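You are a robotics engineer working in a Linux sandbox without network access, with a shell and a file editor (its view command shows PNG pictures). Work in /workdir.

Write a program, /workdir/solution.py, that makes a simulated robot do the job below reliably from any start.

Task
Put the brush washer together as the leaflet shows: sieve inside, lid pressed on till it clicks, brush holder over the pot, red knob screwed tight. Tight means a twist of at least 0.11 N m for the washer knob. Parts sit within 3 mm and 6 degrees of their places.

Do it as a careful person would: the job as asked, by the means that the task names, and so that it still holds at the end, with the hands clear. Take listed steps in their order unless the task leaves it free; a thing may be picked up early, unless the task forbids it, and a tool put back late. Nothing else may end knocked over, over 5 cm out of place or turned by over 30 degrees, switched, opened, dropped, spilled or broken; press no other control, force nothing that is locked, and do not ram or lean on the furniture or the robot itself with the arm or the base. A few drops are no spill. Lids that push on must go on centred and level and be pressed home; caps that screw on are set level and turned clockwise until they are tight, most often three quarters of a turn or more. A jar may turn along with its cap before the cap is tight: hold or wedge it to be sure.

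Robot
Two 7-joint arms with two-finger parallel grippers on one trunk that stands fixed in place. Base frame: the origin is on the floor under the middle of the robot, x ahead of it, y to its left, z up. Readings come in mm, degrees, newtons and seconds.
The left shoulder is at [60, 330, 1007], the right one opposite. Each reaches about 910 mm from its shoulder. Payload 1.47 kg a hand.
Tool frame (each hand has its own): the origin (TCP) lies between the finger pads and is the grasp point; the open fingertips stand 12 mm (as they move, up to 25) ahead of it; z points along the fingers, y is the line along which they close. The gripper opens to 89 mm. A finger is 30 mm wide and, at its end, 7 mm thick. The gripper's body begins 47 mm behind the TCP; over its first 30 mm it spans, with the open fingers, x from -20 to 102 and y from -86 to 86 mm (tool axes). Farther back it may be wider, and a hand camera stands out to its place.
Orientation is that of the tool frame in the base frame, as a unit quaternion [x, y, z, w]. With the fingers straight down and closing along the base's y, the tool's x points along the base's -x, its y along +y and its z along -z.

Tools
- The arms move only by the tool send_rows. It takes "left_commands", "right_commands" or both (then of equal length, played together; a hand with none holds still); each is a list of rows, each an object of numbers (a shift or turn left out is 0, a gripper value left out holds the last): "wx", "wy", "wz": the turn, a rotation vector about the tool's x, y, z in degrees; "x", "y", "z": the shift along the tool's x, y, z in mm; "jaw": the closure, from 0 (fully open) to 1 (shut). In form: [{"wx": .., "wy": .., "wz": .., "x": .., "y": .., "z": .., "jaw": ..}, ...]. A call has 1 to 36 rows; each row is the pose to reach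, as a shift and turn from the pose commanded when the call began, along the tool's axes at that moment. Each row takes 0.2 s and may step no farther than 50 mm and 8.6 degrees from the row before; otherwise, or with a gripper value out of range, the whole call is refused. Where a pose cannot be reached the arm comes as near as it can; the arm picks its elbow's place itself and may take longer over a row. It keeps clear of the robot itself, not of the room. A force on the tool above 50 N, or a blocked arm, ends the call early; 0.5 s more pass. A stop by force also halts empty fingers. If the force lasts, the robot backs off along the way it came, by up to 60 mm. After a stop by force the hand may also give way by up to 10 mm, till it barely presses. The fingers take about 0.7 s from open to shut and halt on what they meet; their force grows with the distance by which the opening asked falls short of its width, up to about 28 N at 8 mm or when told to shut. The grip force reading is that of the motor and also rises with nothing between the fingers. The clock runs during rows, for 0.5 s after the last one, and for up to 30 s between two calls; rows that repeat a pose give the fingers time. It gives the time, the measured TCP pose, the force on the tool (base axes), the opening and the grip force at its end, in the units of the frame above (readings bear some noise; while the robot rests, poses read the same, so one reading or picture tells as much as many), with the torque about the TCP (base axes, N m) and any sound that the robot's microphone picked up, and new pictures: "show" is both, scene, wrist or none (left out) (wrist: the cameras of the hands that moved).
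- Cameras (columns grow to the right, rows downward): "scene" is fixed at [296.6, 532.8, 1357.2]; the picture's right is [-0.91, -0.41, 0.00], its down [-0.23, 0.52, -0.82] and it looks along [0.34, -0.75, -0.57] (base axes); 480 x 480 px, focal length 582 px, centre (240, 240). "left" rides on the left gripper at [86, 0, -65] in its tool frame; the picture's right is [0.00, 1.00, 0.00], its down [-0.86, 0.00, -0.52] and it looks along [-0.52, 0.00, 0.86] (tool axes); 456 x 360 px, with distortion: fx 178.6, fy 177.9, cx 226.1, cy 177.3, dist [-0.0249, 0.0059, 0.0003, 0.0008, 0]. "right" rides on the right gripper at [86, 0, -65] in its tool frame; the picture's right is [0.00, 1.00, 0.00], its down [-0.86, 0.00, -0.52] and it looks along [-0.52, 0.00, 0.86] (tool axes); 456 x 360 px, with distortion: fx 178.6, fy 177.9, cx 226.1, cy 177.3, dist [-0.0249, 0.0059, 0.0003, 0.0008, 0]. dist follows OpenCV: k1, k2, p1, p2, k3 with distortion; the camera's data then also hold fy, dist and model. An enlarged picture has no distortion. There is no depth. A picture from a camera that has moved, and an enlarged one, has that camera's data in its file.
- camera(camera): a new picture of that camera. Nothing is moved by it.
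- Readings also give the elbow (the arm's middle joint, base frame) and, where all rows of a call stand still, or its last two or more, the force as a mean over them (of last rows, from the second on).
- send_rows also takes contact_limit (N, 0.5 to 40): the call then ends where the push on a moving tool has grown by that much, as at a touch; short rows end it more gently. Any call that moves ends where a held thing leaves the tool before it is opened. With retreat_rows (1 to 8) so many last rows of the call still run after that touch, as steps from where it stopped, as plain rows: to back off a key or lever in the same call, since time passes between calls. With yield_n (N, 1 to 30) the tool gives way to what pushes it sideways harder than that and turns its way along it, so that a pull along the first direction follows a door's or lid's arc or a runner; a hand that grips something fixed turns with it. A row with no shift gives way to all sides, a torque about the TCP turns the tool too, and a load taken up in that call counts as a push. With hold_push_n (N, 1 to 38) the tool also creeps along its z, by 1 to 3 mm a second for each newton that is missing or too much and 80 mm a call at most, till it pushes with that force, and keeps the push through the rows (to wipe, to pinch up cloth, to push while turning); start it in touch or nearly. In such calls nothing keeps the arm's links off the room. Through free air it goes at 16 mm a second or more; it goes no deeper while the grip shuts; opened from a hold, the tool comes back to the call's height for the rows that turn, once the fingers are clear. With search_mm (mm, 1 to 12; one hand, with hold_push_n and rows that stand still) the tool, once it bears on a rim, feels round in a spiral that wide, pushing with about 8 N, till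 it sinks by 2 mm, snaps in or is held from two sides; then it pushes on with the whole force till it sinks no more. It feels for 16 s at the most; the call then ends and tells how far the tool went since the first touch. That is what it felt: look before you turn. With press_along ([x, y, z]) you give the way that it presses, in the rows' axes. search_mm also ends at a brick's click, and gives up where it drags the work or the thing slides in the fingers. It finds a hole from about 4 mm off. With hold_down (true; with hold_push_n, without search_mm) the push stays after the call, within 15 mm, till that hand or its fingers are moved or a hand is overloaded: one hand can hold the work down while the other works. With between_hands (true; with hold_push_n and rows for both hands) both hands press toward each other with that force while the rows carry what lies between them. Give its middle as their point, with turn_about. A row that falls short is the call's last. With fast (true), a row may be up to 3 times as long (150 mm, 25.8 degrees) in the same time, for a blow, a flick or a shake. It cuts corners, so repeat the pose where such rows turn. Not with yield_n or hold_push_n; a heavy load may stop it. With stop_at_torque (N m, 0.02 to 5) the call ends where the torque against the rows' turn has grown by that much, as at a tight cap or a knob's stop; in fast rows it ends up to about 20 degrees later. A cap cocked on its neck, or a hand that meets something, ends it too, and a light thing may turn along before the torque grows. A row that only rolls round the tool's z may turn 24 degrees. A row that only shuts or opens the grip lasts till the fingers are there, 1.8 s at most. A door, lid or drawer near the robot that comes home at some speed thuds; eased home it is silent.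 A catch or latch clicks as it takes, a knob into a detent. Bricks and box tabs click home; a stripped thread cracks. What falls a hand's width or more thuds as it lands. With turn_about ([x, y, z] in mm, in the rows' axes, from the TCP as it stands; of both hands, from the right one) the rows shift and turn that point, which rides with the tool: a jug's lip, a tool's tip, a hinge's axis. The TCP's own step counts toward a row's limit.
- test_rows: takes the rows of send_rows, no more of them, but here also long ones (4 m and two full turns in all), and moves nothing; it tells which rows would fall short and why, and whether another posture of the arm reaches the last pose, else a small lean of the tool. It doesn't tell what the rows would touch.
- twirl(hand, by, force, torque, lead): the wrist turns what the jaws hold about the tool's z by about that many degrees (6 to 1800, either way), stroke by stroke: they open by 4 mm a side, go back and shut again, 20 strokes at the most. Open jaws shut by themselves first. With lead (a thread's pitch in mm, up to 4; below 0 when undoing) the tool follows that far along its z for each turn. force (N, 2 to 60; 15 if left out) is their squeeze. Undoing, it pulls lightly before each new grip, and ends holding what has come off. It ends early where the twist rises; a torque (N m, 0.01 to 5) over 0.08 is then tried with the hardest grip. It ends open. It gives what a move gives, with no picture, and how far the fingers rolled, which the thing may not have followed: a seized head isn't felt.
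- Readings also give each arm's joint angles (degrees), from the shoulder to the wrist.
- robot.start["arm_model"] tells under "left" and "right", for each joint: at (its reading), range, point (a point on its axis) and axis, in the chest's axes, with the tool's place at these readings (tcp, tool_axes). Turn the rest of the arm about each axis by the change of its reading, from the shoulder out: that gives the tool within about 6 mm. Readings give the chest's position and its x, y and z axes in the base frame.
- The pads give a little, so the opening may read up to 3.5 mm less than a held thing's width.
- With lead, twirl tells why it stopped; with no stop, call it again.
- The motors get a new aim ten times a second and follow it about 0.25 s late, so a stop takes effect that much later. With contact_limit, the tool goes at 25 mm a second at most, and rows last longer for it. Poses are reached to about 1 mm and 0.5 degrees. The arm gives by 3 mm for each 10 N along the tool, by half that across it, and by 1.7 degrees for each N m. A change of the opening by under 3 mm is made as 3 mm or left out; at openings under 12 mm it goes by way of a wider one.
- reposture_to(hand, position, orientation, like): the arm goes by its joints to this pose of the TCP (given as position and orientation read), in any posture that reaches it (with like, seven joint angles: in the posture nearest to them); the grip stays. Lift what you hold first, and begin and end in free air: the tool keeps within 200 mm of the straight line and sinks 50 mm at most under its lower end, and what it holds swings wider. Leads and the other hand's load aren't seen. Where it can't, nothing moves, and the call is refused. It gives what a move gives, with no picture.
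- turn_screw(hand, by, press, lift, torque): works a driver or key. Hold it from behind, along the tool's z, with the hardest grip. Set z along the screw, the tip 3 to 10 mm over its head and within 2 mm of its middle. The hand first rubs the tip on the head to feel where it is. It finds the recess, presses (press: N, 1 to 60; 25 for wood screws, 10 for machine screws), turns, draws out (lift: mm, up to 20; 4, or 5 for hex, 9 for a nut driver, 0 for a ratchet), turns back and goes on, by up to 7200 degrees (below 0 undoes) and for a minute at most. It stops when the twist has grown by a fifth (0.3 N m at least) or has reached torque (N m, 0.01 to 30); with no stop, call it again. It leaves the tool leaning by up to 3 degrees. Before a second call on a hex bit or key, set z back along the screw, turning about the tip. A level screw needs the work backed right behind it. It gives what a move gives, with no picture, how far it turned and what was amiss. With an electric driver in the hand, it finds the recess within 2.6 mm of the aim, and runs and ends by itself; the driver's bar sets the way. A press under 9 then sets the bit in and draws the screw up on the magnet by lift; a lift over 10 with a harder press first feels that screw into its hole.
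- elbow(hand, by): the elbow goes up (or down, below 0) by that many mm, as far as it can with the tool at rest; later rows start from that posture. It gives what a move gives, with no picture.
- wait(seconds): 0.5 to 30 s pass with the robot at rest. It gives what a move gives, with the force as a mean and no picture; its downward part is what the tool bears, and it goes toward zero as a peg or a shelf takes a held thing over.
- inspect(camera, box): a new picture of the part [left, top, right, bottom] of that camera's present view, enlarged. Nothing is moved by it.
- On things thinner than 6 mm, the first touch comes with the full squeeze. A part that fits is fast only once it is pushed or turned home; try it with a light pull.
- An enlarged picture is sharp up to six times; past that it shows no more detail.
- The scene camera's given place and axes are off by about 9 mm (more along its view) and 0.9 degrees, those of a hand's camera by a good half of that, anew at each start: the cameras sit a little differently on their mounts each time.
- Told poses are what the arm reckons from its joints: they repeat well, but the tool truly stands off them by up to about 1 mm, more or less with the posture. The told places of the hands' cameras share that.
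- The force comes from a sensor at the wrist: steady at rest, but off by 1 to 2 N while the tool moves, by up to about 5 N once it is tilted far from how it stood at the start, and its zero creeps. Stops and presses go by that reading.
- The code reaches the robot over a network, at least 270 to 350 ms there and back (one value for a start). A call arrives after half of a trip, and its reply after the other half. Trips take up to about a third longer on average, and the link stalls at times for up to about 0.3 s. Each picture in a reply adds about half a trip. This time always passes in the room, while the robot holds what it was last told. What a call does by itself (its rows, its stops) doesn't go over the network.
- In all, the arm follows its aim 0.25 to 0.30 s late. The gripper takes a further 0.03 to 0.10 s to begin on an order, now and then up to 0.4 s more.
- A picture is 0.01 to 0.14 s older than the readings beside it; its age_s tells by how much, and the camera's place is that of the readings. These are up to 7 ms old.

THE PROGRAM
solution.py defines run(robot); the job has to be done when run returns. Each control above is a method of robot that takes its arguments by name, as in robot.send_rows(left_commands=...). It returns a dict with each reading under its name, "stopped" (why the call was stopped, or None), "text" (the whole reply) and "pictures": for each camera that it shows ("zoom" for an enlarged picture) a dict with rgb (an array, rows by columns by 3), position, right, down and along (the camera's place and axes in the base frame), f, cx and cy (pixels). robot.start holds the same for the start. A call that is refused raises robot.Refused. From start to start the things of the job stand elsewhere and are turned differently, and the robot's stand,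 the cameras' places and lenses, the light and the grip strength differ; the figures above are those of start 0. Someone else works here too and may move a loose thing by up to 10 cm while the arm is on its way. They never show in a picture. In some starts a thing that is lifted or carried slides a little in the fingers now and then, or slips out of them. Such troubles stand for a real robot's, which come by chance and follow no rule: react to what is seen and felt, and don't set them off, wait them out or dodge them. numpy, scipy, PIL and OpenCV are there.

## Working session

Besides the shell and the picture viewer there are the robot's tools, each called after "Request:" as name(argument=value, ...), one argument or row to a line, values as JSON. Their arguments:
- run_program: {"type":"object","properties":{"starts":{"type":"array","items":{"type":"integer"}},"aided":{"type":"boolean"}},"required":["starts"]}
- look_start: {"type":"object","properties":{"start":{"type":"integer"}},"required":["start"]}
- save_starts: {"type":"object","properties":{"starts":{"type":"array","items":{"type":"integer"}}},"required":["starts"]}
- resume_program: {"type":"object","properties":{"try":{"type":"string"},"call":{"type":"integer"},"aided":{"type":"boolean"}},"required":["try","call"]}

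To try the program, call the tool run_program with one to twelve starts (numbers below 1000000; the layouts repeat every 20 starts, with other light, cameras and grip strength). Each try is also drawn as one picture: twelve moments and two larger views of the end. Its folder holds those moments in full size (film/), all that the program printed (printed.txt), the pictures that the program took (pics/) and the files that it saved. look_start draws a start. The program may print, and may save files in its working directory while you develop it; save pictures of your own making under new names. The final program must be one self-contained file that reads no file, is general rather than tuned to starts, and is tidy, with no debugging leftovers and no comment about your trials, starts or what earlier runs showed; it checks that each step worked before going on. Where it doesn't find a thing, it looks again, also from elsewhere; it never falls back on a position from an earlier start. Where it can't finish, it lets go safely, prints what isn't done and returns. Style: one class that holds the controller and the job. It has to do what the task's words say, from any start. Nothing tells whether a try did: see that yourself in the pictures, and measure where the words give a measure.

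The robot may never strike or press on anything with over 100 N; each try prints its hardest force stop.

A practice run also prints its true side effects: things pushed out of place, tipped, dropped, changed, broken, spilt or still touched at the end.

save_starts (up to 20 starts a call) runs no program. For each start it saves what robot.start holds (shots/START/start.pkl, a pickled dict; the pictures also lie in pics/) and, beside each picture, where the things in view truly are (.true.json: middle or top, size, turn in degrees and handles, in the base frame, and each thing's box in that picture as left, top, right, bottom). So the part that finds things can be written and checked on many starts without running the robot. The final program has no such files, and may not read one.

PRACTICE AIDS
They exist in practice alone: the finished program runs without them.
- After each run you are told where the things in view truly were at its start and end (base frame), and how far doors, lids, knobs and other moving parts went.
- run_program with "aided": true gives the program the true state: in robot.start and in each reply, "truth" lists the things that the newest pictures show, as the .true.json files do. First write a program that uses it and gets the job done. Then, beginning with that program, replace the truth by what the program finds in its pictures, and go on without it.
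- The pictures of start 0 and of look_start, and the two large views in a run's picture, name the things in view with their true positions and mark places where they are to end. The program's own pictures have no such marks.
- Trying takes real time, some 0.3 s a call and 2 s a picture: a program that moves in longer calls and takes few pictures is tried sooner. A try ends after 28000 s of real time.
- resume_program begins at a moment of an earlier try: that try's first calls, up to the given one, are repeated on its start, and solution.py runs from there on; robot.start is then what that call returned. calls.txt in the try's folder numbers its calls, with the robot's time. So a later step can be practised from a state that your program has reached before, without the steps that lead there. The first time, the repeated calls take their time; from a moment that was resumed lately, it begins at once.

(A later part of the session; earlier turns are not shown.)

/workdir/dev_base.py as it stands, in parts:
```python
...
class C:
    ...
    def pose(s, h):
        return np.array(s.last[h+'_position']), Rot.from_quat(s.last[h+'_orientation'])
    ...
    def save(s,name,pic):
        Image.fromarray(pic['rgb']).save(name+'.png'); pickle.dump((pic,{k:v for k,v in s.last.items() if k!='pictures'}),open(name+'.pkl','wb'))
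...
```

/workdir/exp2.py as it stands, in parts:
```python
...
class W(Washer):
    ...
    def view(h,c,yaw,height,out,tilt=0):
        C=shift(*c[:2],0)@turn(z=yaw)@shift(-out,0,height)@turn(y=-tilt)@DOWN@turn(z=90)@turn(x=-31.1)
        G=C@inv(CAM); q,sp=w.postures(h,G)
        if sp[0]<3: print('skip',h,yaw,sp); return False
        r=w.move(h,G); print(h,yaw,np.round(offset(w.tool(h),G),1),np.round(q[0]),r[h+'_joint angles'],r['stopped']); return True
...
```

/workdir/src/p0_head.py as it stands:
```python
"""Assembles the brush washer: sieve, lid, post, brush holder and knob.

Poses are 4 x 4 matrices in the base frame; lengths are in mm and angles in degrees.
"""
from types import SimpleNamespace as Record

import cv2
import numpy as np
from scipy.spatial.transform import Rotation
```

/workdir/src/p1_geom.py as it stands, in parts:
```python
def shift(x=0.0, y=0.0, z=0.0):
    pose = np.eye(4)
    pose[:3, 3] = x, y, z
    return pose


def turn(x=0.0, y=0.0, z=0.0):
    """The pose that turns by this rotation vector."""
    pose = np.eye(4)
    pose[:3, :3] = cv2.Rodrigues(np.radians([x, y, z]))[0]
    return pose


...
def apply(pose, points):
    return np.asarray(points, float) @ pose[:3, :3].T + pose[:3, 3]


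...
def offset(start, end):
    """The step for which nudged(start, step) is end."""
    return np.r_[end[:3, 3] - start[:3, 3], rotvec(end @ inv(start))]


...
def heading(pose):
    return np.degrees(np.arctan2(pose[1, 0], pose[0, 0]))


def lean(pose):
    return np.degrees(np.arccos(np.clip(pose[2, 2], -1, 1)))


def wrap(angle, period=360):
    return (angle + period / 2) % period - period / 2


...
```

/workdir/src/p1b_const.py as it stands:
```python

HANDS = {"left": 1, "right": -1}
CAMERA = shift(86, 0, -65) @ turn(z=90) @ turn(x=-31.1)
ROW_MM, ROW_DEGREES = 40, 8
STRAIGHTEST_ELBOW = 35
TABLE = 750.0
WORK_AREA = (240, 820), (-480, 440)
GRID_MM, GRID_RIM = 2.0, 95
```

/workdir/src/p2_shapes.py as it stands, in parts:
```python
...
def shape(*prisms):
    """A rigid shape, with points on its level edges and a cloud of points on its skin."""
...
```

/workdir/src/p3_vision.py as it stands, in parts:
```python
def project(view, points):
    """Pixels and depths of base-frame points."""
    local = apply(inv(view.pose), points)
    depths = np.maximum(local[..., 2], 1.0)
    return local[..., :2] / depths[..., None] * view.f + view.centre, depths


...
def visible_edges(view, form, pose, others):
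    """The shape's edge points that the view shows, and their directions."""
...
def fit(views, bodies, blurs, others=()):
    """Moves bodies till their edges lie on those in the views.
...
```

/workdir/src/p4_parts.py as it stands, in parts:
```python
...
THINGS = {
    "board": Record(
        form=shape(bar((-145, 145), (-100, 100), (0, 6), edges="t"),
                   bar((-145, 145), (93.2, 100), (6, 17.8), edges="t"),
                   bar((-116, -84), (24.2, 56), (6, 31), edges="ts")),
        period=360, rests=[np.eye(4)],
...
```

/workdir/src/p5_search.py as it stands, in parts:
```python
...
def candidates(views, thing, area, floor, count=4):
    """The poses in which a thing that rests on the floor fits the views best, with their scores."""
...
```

```bash
cd /workdir && cat > dv.py <<'EOF'
import pickle,sys,time,glob,numpy as np
from PIL import Image
exec(''.join(open(f).read() for f in ['/workdir/src/p0_head.py','/workdir/src/p1_geom.py','/workdir/src/p1b_const.py']+sorted(glob.glob('/workdir/src/p[2-9]_*.py'))))
np.set_printoptions(precision=2,suppress=True,linewidth=170)
NAMES={'brush washer pot':'pot','washer sieve':'sieve','washer post':'post','brush holder':'holder','splash lid':'lid','washer knob':'knob','washer parts board':'board','brush washer leaflet':'leaflet'}
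def truth(T):
    out={}
    for t in T:
        if t['name'] in NAMES:
            n=NAMES[t['name']]; P=shift(t['centre'][0],t['centre'][1],t['foot_top_z'][0])@turn(z=t['yaw'])
            out[n]=P@shift(0,6,0) if n=='holder' else P
    return out
def revive(v):
    v.rgb=v.rgb.astype(np.float32); v.slopes=[cv2.Sobel(v.rgb,cv2.CV_32F,x,1-x,scale=1/8) for x in(1,0)]; return v
def draw(view,bodies,scale=1,others=()):
    im=cv2.resize(np.clip(view.rgb.astype(np.float32),0,255).astype(np.uint8),None,fx=scale,fy=scale,interpolation=cv2.INTER_CUBIC)
    for b in bodies:
        p,w=visible_edges(view,b.form,b.pose,[(o.form,o.pose) for o in bodies if o is not b]+list(others))
        for u in (project(view,apply(b.pose,p))[0]+.5)*scale-.5: cv2.circle(im,tuple(np.round(u*8).astype(int)),5,(0,255,0),-1,cv2.LINE_AA,3)
    return im
def sheet(ims,out,cols=4,rot=True):
    h=max(i.shape[0] for i in ims); w=max(i.shape[1] for i in ims)
    W=np.zeros((h*((len(ims)+cols-1)//cols),w*min(cols,len(ims)),3),np.uint8)
    for k,i in enumerate(ims): W[k//cols*h:k//cols*h+i.shape[0],k%cols*w:k%cols*w+i.shape[1]]=i[::-1,::-1] if rot else i
    Image.fromarray(W).save(out)
EOF
cat > t_search.py <<'EOF'
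from dv import *
for s in (1,2,5,6,8,10,15,17,19):
    V,out,T=pickle.load(open(f'runs/007_start{s}/survey.pkl','rb')); V=[revive(v) for v in V]; T=truth(T)
    line=f'{s:2d} '
    for n,th in THINGS.items():
        t=time.time()
        c=candidates(V,th,WORK_AREA,TABLE+(0 if n in('board','pot') else 5))
        errs=[np.linalg.norm((P-T[n])[:2,3]) for _,P in c]
        k=int(np.argmin(errs))
        line+=f'| {n} r{k} e{errs[k]:.0f} y{wrap(heading(c[k][1])-heading(T[n]),th.period or 1):.0f} {c[k][0]:.2f}/{max(x[0] for x,e in zip(c,errs) if e>30 ) if max(errs)>30 else 0:.2f} {time.time()-t:.1f}s'
    print(line,flush=True)
EOF
python3 t_search.py
```

```text
 1 | board r0 e4 y-180 0.61/0.33 1.7s| pot r0 e2 y-0 0.56/0.21 1.2s| sieve r0 e1 y0 0.72/0.28 0.9s| lid r0 e1 y0 0.73/0.16 0.5s| post r2 e164 y-2 0.58/0.64 0.8s| holder r0 e2 y-0 0.48/0.46 0.4s| knob r0 e2 y0 0.68/0.38 0.4s
 2 | board r0 e0 y-0 0.62/0.30 1.7s| pot r0 e2 y-2 0.57/0.19 1.3s| sieve r0 e0 y0 0.72/0.29 0.9s| lid r0 e1 y0 0.69/0.18 0.4s| post r3 e143 y-2 0.57/0.63 0.8s| holder r0 e2 y-179 0.47/0.42 0.5s| knob r0 e1 y0 0.58/0.24 0.4s
 5 | board r0 e4 y1 0.44/0.29 1.8s| pot r0 e4 y0 0.57/0.00 1.2s| sieve r0 e2 y0 0.71/0.30 0.8s| lid r0 e4 y0 0.68/0.14 0.4s| post r3 e139 y-2 0.53/0.58 0.8s| holder r0 e1 y1 0.50/0.34 0.5s| knob r0 e4 y0 0.53/0.24 0.4s
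 6 | board r0 e3 y2 0.53/0.31 1.7s| pot r0 e1 y0 0.48/0.14 1.2s| sieve r0 e1 y0 0.70/0.20 0.8s| lid r0 e1 y0 0.66/0.15 0.4s| post r3 e123 y-2 0.52/0.57 0.9s| holder r0 e3 y0 0.54/0.27 0.5s| knob r0 e1 y0 0.60/0.24 0.4s
 8 | board r0 e3 y-1 0.48/0.25 1.6s| pot r0 e2 y-2 0.54/0.16 1.3s| sieve r0 e4 y0 0.66/0.22 0.8s| lid r0 e3 y0 0.71/0.13 0.4s| post r2 e143 y7 0.56/0.58 0.8s| holder r0 e4 y3 0.48/0.26 0.5s| knob r0 e2 y0 0.67/0.34 0.4sTraceback (most recent call last):
  File "/workdir/t_search.py", line 8, in <module>
    errs=[np.linalg.norm((P-T[n])[:2,3]) for _,P in c]
                            ~^^^
KeyError: 'board'
```

```bash
cd /workdir && cat > t_lay.py <<'EOF'
import json,glob,numpy as np
for s in range(20):
    T={}
    for f in glob.glob(f'shots/{s}/pics/*.true.json'):
        for t in json.load(open(f))['things']: T[t['name']]=t
    g=lambda n:np.array(T[n]['centre'][:2]) if n in T else np.array([np.nan]*2)
    p=g('brush washer pot'); y=np.radians(T['brush washer pot']['yaw']); so=p+54*np.array([np.cos(y),np.sin(y)])
    R=np.array([60,-330]);L=np.array([60,330]); d=lambda a,b:np.linalg.norm(a-b)
    b=g('washer parts board')
    line=f"{s:2d} b{b[0]:.0f},{b[1]:.0f} pot{p[0]-b[0]:+.0f},{p[1]-b[1]:+.0f} y{np.degrees(y):4.0f} sock R{d(so,R):.0f} L{d(so,L):.0f} |"
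    for n in('washer sieve','splash lid','washer post','brush holder','washer knob'): line+=f" {n.split()[1][:2]} {d(g(n),R):.0f}/{d(g(n),L):.0f}"
    for n,t in T.items():
        if 'washer' not in n and n not in('splash lid','brush holder') and t['foot_top_z'][1]>780: line+=f" [{n[-8:]} {t['centre'][0]-b[0]:+.0f},{t['centre'][1]-b[1]:+.0f} r{t['size'][0]/2:.0f} h{t['foot_top_z'][1]-750:.0f}]"
    print(line)
EOF
python3 t_lay.py
```

```text
 0 b625,37 pot+15,-261 y   2 sock R643 L841 | si 713/663 li 602/662 po 760/627 ho 652/550 kn 688/742
 1 b421,63 pot+37,-264 y   3 sock R471 L695 | si 570/472 li 446/490 po 635/430 ho 559/330 kn 635/347Traceback (most recent call last):
  File "/workdir/t_lay.py", line 13, in <module>
    if 'washer' not in n and n not in('splash lid','brush holder') and t['foot_top_z'][1]>780: line+=f" [{n[-8:]} {t['centre'][0]-b[0]:+.0f},{t['centre'][1]-b[1]:+.0f} r{t['size'][0]/2:.0f} h{t['foot_top_z'][1]-750:.0f}]"
                                                                       ~^^^^^^^^^^^^^^
KeyError: 'foot_top_z'
```

```bash
cd /workdir && sed -i "s/and t\['foot_top_z'\]\[1\]>780/and 'centre' in t and t.get('foot_top_z',[0,999])[1]>780/; s/h{t\['foot_top_z'\]\[1\]-750:.0f}/h{t.get('foot_top_z',[0,0])[1]-750:.0f}/" t_lay.py && python3 t_lay.py
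```

```text
 0 b625,37 pot+15,-261 y   2 sock R643 L841 | si 713/663 li 602/662 po 760/627 ho 652/550 kn 688/742
 1 b421,63 pot+37,-264 y   3 sock R471 L695 | si 570/472 li 446/490 po 635/430 ho 559/330 kn 635/347Traceback (most recent call last):
  File "/workdir/t_lay.py", line 13, in <module>
    if 'washer' not in n and n not in('splash lid','brush holder') and 'centre' in t and t.get('foot_top_z',[0,999])[1]>780: line+=f" [{n[-8:]} {t['centre'][0]-b[0]:+.0f},{t['centre'][1]-b[1]:+.0f} r{t['size'][0]/2:.0f} h{t.get('foot_top_z',[0,0])[1]-750:.0f}]"
                                                                                                                                                                                                        ~^^^^^^^^
KeyError: 'size'
```

```bash
cd /workdir && sed -i "s/r{t\['size'\]\[0\]\/2:.0f}/r{t.get('size',[0])[0]\/2:.0f}/" t_lay.py && python3 t_lay.py
```

```text
 0 b625,37 pot+15,-261 y   2 sock R643 L841 | si 713/663 li 602/662 po 760/627 ho 652/550 kn 688/742
 1 b421,63 pot+37,-264 y   3 sock R471 L695 | si 570/472 li 446/490 po 635/430 ho 559/330 kn 635/347
 2 b440,80 pot+14,-303 y  92 sock R424 L635 | si 594/481 li 469/486 po 661/446 ho 610/339 kn 522/568 [stic cup +294,+59 r46 h72] [ trigger +380,-70 r0 h-750] [r mister +380,-100 r50 h225]
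 3 b471,36 pot+16,-302 y -81 sock R436 L782 | si 587/529 li 467/543 po 646/486 ho 549/415 kn 545/616
 4 bnan,nan pot+nan,+nan y-146 sock R475 L772 | si 688/650 li 573/644 po 740/618 ho 647/504 kn 655/726 [jar lid +nan,+nan r29 h65]
 5 b546,39 pot-5,-322 y 109 sock R474 L728 | si 590/486 li 494/587 po 705/560 ho 726/537 kn 579/687 [stic cup +288,+50 r46 h72]
 6 b571,25 pot+1,-268 y-167 sock R465 L744 | si 660/622 li 485/596 po 714/587 ho 653/453 kn 627/663
 7 b477,22 pot+6,-299 y-150 sock R377 L737 | si 583/544 li 461/551 po 644/505 ho 545/432 kn 599/466
 8 b532,140 pot-12,-324 y-179 sock R431 L656 | si 700/542 li 533/529 po 769/531 ho 642/396 kn 662/583
 9 b490,124 pot-21,-293 y  94 sock R459 L602 | si 662/506 li 538/499 po 725/477 ho 617/346 kn 727/433 [stic cup +294,+65 r46 h72] [ trigger +380,-64 r0 h-750]
10 bnan,nan pot+nan,+nan y -57 sock R513 L744 | si 701/551 li 557/464 po 764/530 ho 705/433 kn 642/655 [jar lid +nan,+nan r29 h65] [aint jar +nan,+nan r30 h62]
11 b540,130 pot-11,-306 y-179 sock R442 L655 | si 701/551 li 548/513 po 764/530 ho 666/439 kn 619/611
12 b540,80 pot-19,-290 y  32 sock R528 L720 | si 668/570 li 503/543 po 728/541 ho 670/428 kn 610/649 [stic cup +294,+59 r46 h72]
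13 bnan,nan pot+nan,+nan y  70 sock R541 L718 | si 710/622 li 591/609 po 765/593 ho 662/508 kn 683/664
14 b487,100 pot+31,-262 y 102 sock R498 L626 | si 643/511 li 522/514 po 704/477 ho 604/399 kn 614/596 [stic cup +297,+89 r46 h72]
15 b640,30 pot-15,-304 y -60 sock R592 L880 | si 721/682 li 598/587 po 772/651 ho 690/542 kn 815/676
16 b490,130 pot-23,-236 y   8 sock R515 L629 | si 665/504 li 540/491 po 731/481 ho 631/369 kn 597/591 [stic cup +294,+59 r46 h72]
17 b635,123 pot+3,-263 y 122 sock R598 L694 | si 769/645 li 646/611 po 830/631 ho 727/492 kn 708/714
18 b590,130 pot-12,-247 y -76 sock R555 L729 | si 739/598 li 617/575 po 799/579 ho 710/448 kn 695/688
19 b433,115 pot-16,-292 y-179 sock R339 L591 | si 615/458 li 467/471 po 683/427 ho 686/333 kn 588/356
```

```bash
cd /workdir && cat > t_search2.py <<'EOF'
from dv import *
ims=[]
for s in (1,2,5,6,8,10,15,17,19):
    V,out,T=pickle.load(open(f'runs/007_start{s}/survey.pkl','rb')); V=[revive(v) for v in V]; T=truth(T)
    for v in V: v.slack=(0.7,0.25)
    known={}
    print('start',s)
    for n in ('board','pot','sieve','lid','holder','knob'):
        th=THINGS[n]
        c=candidates(V,th,WORK_AREA,TABLE+(0 if n in('board','pot') else 5),3)
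        if n in('board','holder'): c=[(sc,P@turn(z=a)) for sc,P in c for a in(0,180)]
        res=[]
        for sc,P in c:
            b=Record(form=th.form,pose=P,slack=[5,5,3,1,1,4] if n in('board','pot') else [5,5,4,3,3,4])
            bs=[b]
            fit(V,bs,(4,3,2,1.5,1),list(known.values()))
            ex=''
            if n=='board':
                p=Record(form=THINGS['post'].form,pose=b.pose@shift(-100,40,6),slack=[2,2,1,1,1,2]); fit(V,[p],(2,1.5,1),[(b.form,b.pose)]); ex=f'p{p.score:.2f}'; b.score=(b.score+p.score)/2; b.post=p
            e=offset(T[n],b.pose) if n in T else np.zeros(6)
            res.append((sc*b.score,b,f'{sc:.2f}x{b.score:.2f}{ex} e{np.linalg.norm(e[:2]):.1f},{e[2]:.1f} y{wrap(e[5],th.period or 1):.0f} l{lean(b.pose):.0f}'))
        res.sort(key=lambda r:-r[0]); known[n]=(th.form,res[0][1].pose)
        if n=='board': known['post']=(THINGS['post'].form,res[0][1].post.pose)
        print('  ',n,' | '.join(r[2] for r in res[:3 if n in('holder','board') else 2]))
    if s in(1,17): ims+=[draw(v,[Record(form=f,pose=p) for f,p in known.values()]) for v in V]
sheet(ims,'v/a.png')
EOF
python3 t_search2.py
```

```text
start 1
   board 0.61x0.80p0.71 e1.1,0.4 y-0 l0 | 0.43x0.53p0.45 e8.6,0.9 y-1 l0 | 0.34x0.55p0.42 e7.9,-0.2 y-0 l0
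   pot 0.56x0.79 e1.0,0.2 y-1 l0 | 0.21x0.21 e170.0,4.6 y179 l1
   sieve 0.72x0.84 e1.5,0.8 y0 l0 | 0.28x0.30 e200.3,-2.4 y-0 l11
   lid 0.73x0.97 e0.4,-1.4 y-0 l0 | 0.16x0.27 e389.1,-2.6 y0 l1
   holder 0.48x0.94 e0.7,-0.5 y0 l1 | 0.48x0.73 e4.7,-2.1 y-180 l1 | 0.46x0.45 e310.8,-2.8 y-12 l1
   knob 0.68x0.64 e0.5,16.8 y0 l1 | 0.38x0.38 e635.9,6.3 y-0 l2
start 2
   board 0.62x0.74p0.64 e1.6,1.2 y-0 l0 | 0.62x0.25p0.05 e4.1,2.1 y180 l0 | 0.31x0.45p0.35 e9.2,0.9 y-0 l0
   pot 0.57x0.84 e1.7,-0.7 y-1 l0 | 0.19x0.41 e13.1,0.7 y-13 l1
   sieve 0.72x0.82 e1.4,3.2 y-0 l0 | 0.29x0.23 e344.6,-0.7 y-0 l4
   lid 0.69x0.91 e1.1,-0.3 y-0 l0 | 0.18x0.28 e405.2,3.9 y0 l2
   holder 0.47x0.83 e0.7,-0.1 y0 l1 | 0.47x0.68 e0.8,-0.1 y-180 l1 | 0.42x0.38 e109.2,-6.2 y53 l3
   knob 0.58x0.91 e0.6,0.6 y-0 l1 | 0.24x0.45 e258.3,2.4 y-0 l8
start 5
   board 0.44x0.70p0.62 e4.3,1.6 y-0 l0 | 0.29x0.40p0.25 e32.0,-0.3 y-0 l1 | 0.44x0.23p0.07 e4.9,0.9 y-180 l2
   pot 0.57x0.78 e2.3,-2.2 y0 l0 | 0.16x0.55 e28.3,-2.5 y-179 l1
   sieve 0.71x0.83 e3.3,1.8 y0 l0 | 0.30x0.39 e380.6,-1.5 y0 l5
   lid 0.68x0.83 e2.7,-1.0 y-0 l1 | 0.14x0.25 e400.4,-2.0 y-0 l2
   holder 0.50x0.76 e3.1,2.1 y0 l1 | 0.50x0.58 e1.5,4.2 y-180 l2 | 0.40x0.56 e13.5,3.0 y-0 l2
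   knob 0.53x0.84 e4.2,1.2 y-0 l2 | 0.24x0.00 e200.5,-1.0 y0 l0
start 6
   board 0.53x0.74p0.68 e2.3,1.5 y0 l1 | 0.53x0.31p0.26 e7.0,8.9 y180 l1 | 0.31x0.46p0.37 e10.4,5.4 y-0 l1
   pot 0.48x0.87 e1.0,-1.2 y0 l0 | 0.15x0.54 e26.7,-4.3 y92 l1
   sieve 0.70x0.79 e1.0,-0.2 y0 l0 | 0.20x0.34 e257.9,0.6 y-0 l5
   lid 0.66x0.90 e1.3,6.2 y0 l5 | 0.15x0.25 e180.6,2.5 y0 l5
   holder 0.54x0.79 e1.3,3.6 y0 l4 | 0.54x0.55 e4.7,16.1 y-179 l4 | 0.34x0.65 e8.5,1.3 y0 l5
   knob 0.60x0.92 e2.2,-2.6 y0 l1 | 0.24x0.37 e72.6,-0.9 y-0 l1
start 8
   board 0.48x0.69p0.61 e2.8,0.2 y-0 l0 | 0.48x0.24p0.08 e3.1,0.8 y180 l1 | 0.26x0.42p0.37 e18.7,1.3 y0 l0
   pot 0.54x0.86 e1.4,-1.1 y-0 l0 | 0.17x0.34 e16.2,-0.5 y-0 l1
   sieve 0.66x0.76 e2.1,0.1 y0 l0 | 0.22x0.38 e205.8,-0.3 y-0 l5
   lid 0.71x0.90 e0.6,-1.4 y-0 l0 | 0.13x0.23 e197.3,-6.0 y0 l8
   holder 0.48x0.85 e2.4,6.9 y0 l6 | 0.48x0.63 e4.7,5.6 y-180 l6 | 0.34x0.52 e17.5,11.2 y180 l4
   knob 0.67x0.92 e1.3,-2.6 y0 l1 | 0.34x0.55 e285.6,-1.5 y0 l4
start 10
   board 0.55x0.70p0.61 e0.0,0.0 y0 l1 | 0.55x0.25p0.09 e0.0,0.0 y0 l2 | 0.29x0.36p0.28 e0.0,0.0 y0 l0
   pot 0.39x0.90 e1.2,-0.1 y0 l0 | 0.12x0.33 e16.7,3.8 y15 l2
   sieve 0.66x0.74 e0.8,1.4 y-0 l0 | 0.23x0.32 e310.4,-0.3 y-0 l7
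   lid 0.66x0.90 e1.8,-0.8 y-0 l0 | 0.12x0.24 e14.8,2.0 y-0 l6
   holder 0.56x0.91 e2.2,-1.4 y-0 l0 | 0.56x0.70 e2.1,-0.9 y180 l1 | 0.34x0.65 e17.3,-0.2 y-180 l1
   knob 0.56x0.90 e2.0,-1.4 y-0 l1 | 0.31x0.52 e212.9,-2.1 y-0 l5
start 15
   board 0.55x0.74p0.73 e3.0,1.5 y0 l1 | 0.37x0.46p0.50 e25.5,1.1 y-0 l1 | 0.33x0.47p0.45 e17.4,0.4 y0 l1
   pot 0.41x0.85 e1.0,-0.8 y1 l1 | 0.16x0.51 e21.7,-2.3 y83 l1
   sieve 0.71x0.77 e0.8,0.1 y-0 l0 | 0.30x0.39 e306.1,7.2 y-0 l5
   lid 0.69x0.87 e0.8,-1.4 y-0 l0 | 0.12x0.60 e268.5,-3.9 y-0 l6
   holder 0.52x0.78 e0.9,-0.2 y0 l1 | 0.52x0.61 e2.3,6.8 y-179 l4 | 0.37x0.55 e17.9,1.2 y-0 l1
   knob 0.52x0.85 e1.7,-1.8 y-0 l2 | 0.24x0.69 e201.2,-5.0 y-0 l4
start 17
   board 0.49x0.73p0.77 e2.6,1.1 y0 l1 | 0.49x0.30p0.15 e2.1,1.6 y179 l2 | 0.40x0.32p0.26 e26.1,-0.6 y-0 l1
   pot 0.51x0.77 e0.8,-1.4 y-0 l1 | 0.17x0.30 e11.7,1.0 y12 l0
   sieve 0.71x0.78 e1.1,0.6 y-0 l1 | 0.25x0.45 e293.1,4.8 y0 l2
   lid 0.68x0.83 e0.6,-1.3 y0 l0 | 0.13x0.26 e23.2,4.1 y-0 l8
   holder 0.54x0.78 e0.2,4.5 y-1 l11 | 0.54x0.58 e7.3,10.1 y179 l9 | 0.48x0.60 e648.8,2.9 y164 l3
   knob 0.62x0.84 e1.4,-0.2 y0 l2 | 0.23x0.00 e154.7,-1.0 y-0 l0
start 19
   board 0.52x0.75p0.67 e1.0,0.7 y0 l0 | 0.34x0.35p0.23 e25.5,0.8 y0 l0 | 0.52x0.23p0.08 e3.4,6.2 y-180 l1
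   pot 0.57x0.87 e0.8,-0.8 y-0 l0 | 0.16x0.20 e207.6,1.5 y93 l1
   sieve 0.76x0.81 e0.8,1.0 y-0 l0 | 0.26x0.27 e202.0,-3.1 y-0 l8
   lid 0.70x0.95 e1.3,-1.2 y-0 l0 | 0.15x0.34 e12.0,0.3 y-0 l6
   holder 0.65x0.77 e1.6,5.0 y0 l3 | 0.65x0.64 e4.4,16.9 y-178 l3 | 0.41x0.56 e14.2,8.4 y1 l2
   knob 0.68x0.98 e0.8,0.7 y-0 l0 | 0.27x0.62 e443.3,1.9 y-0 l14
```

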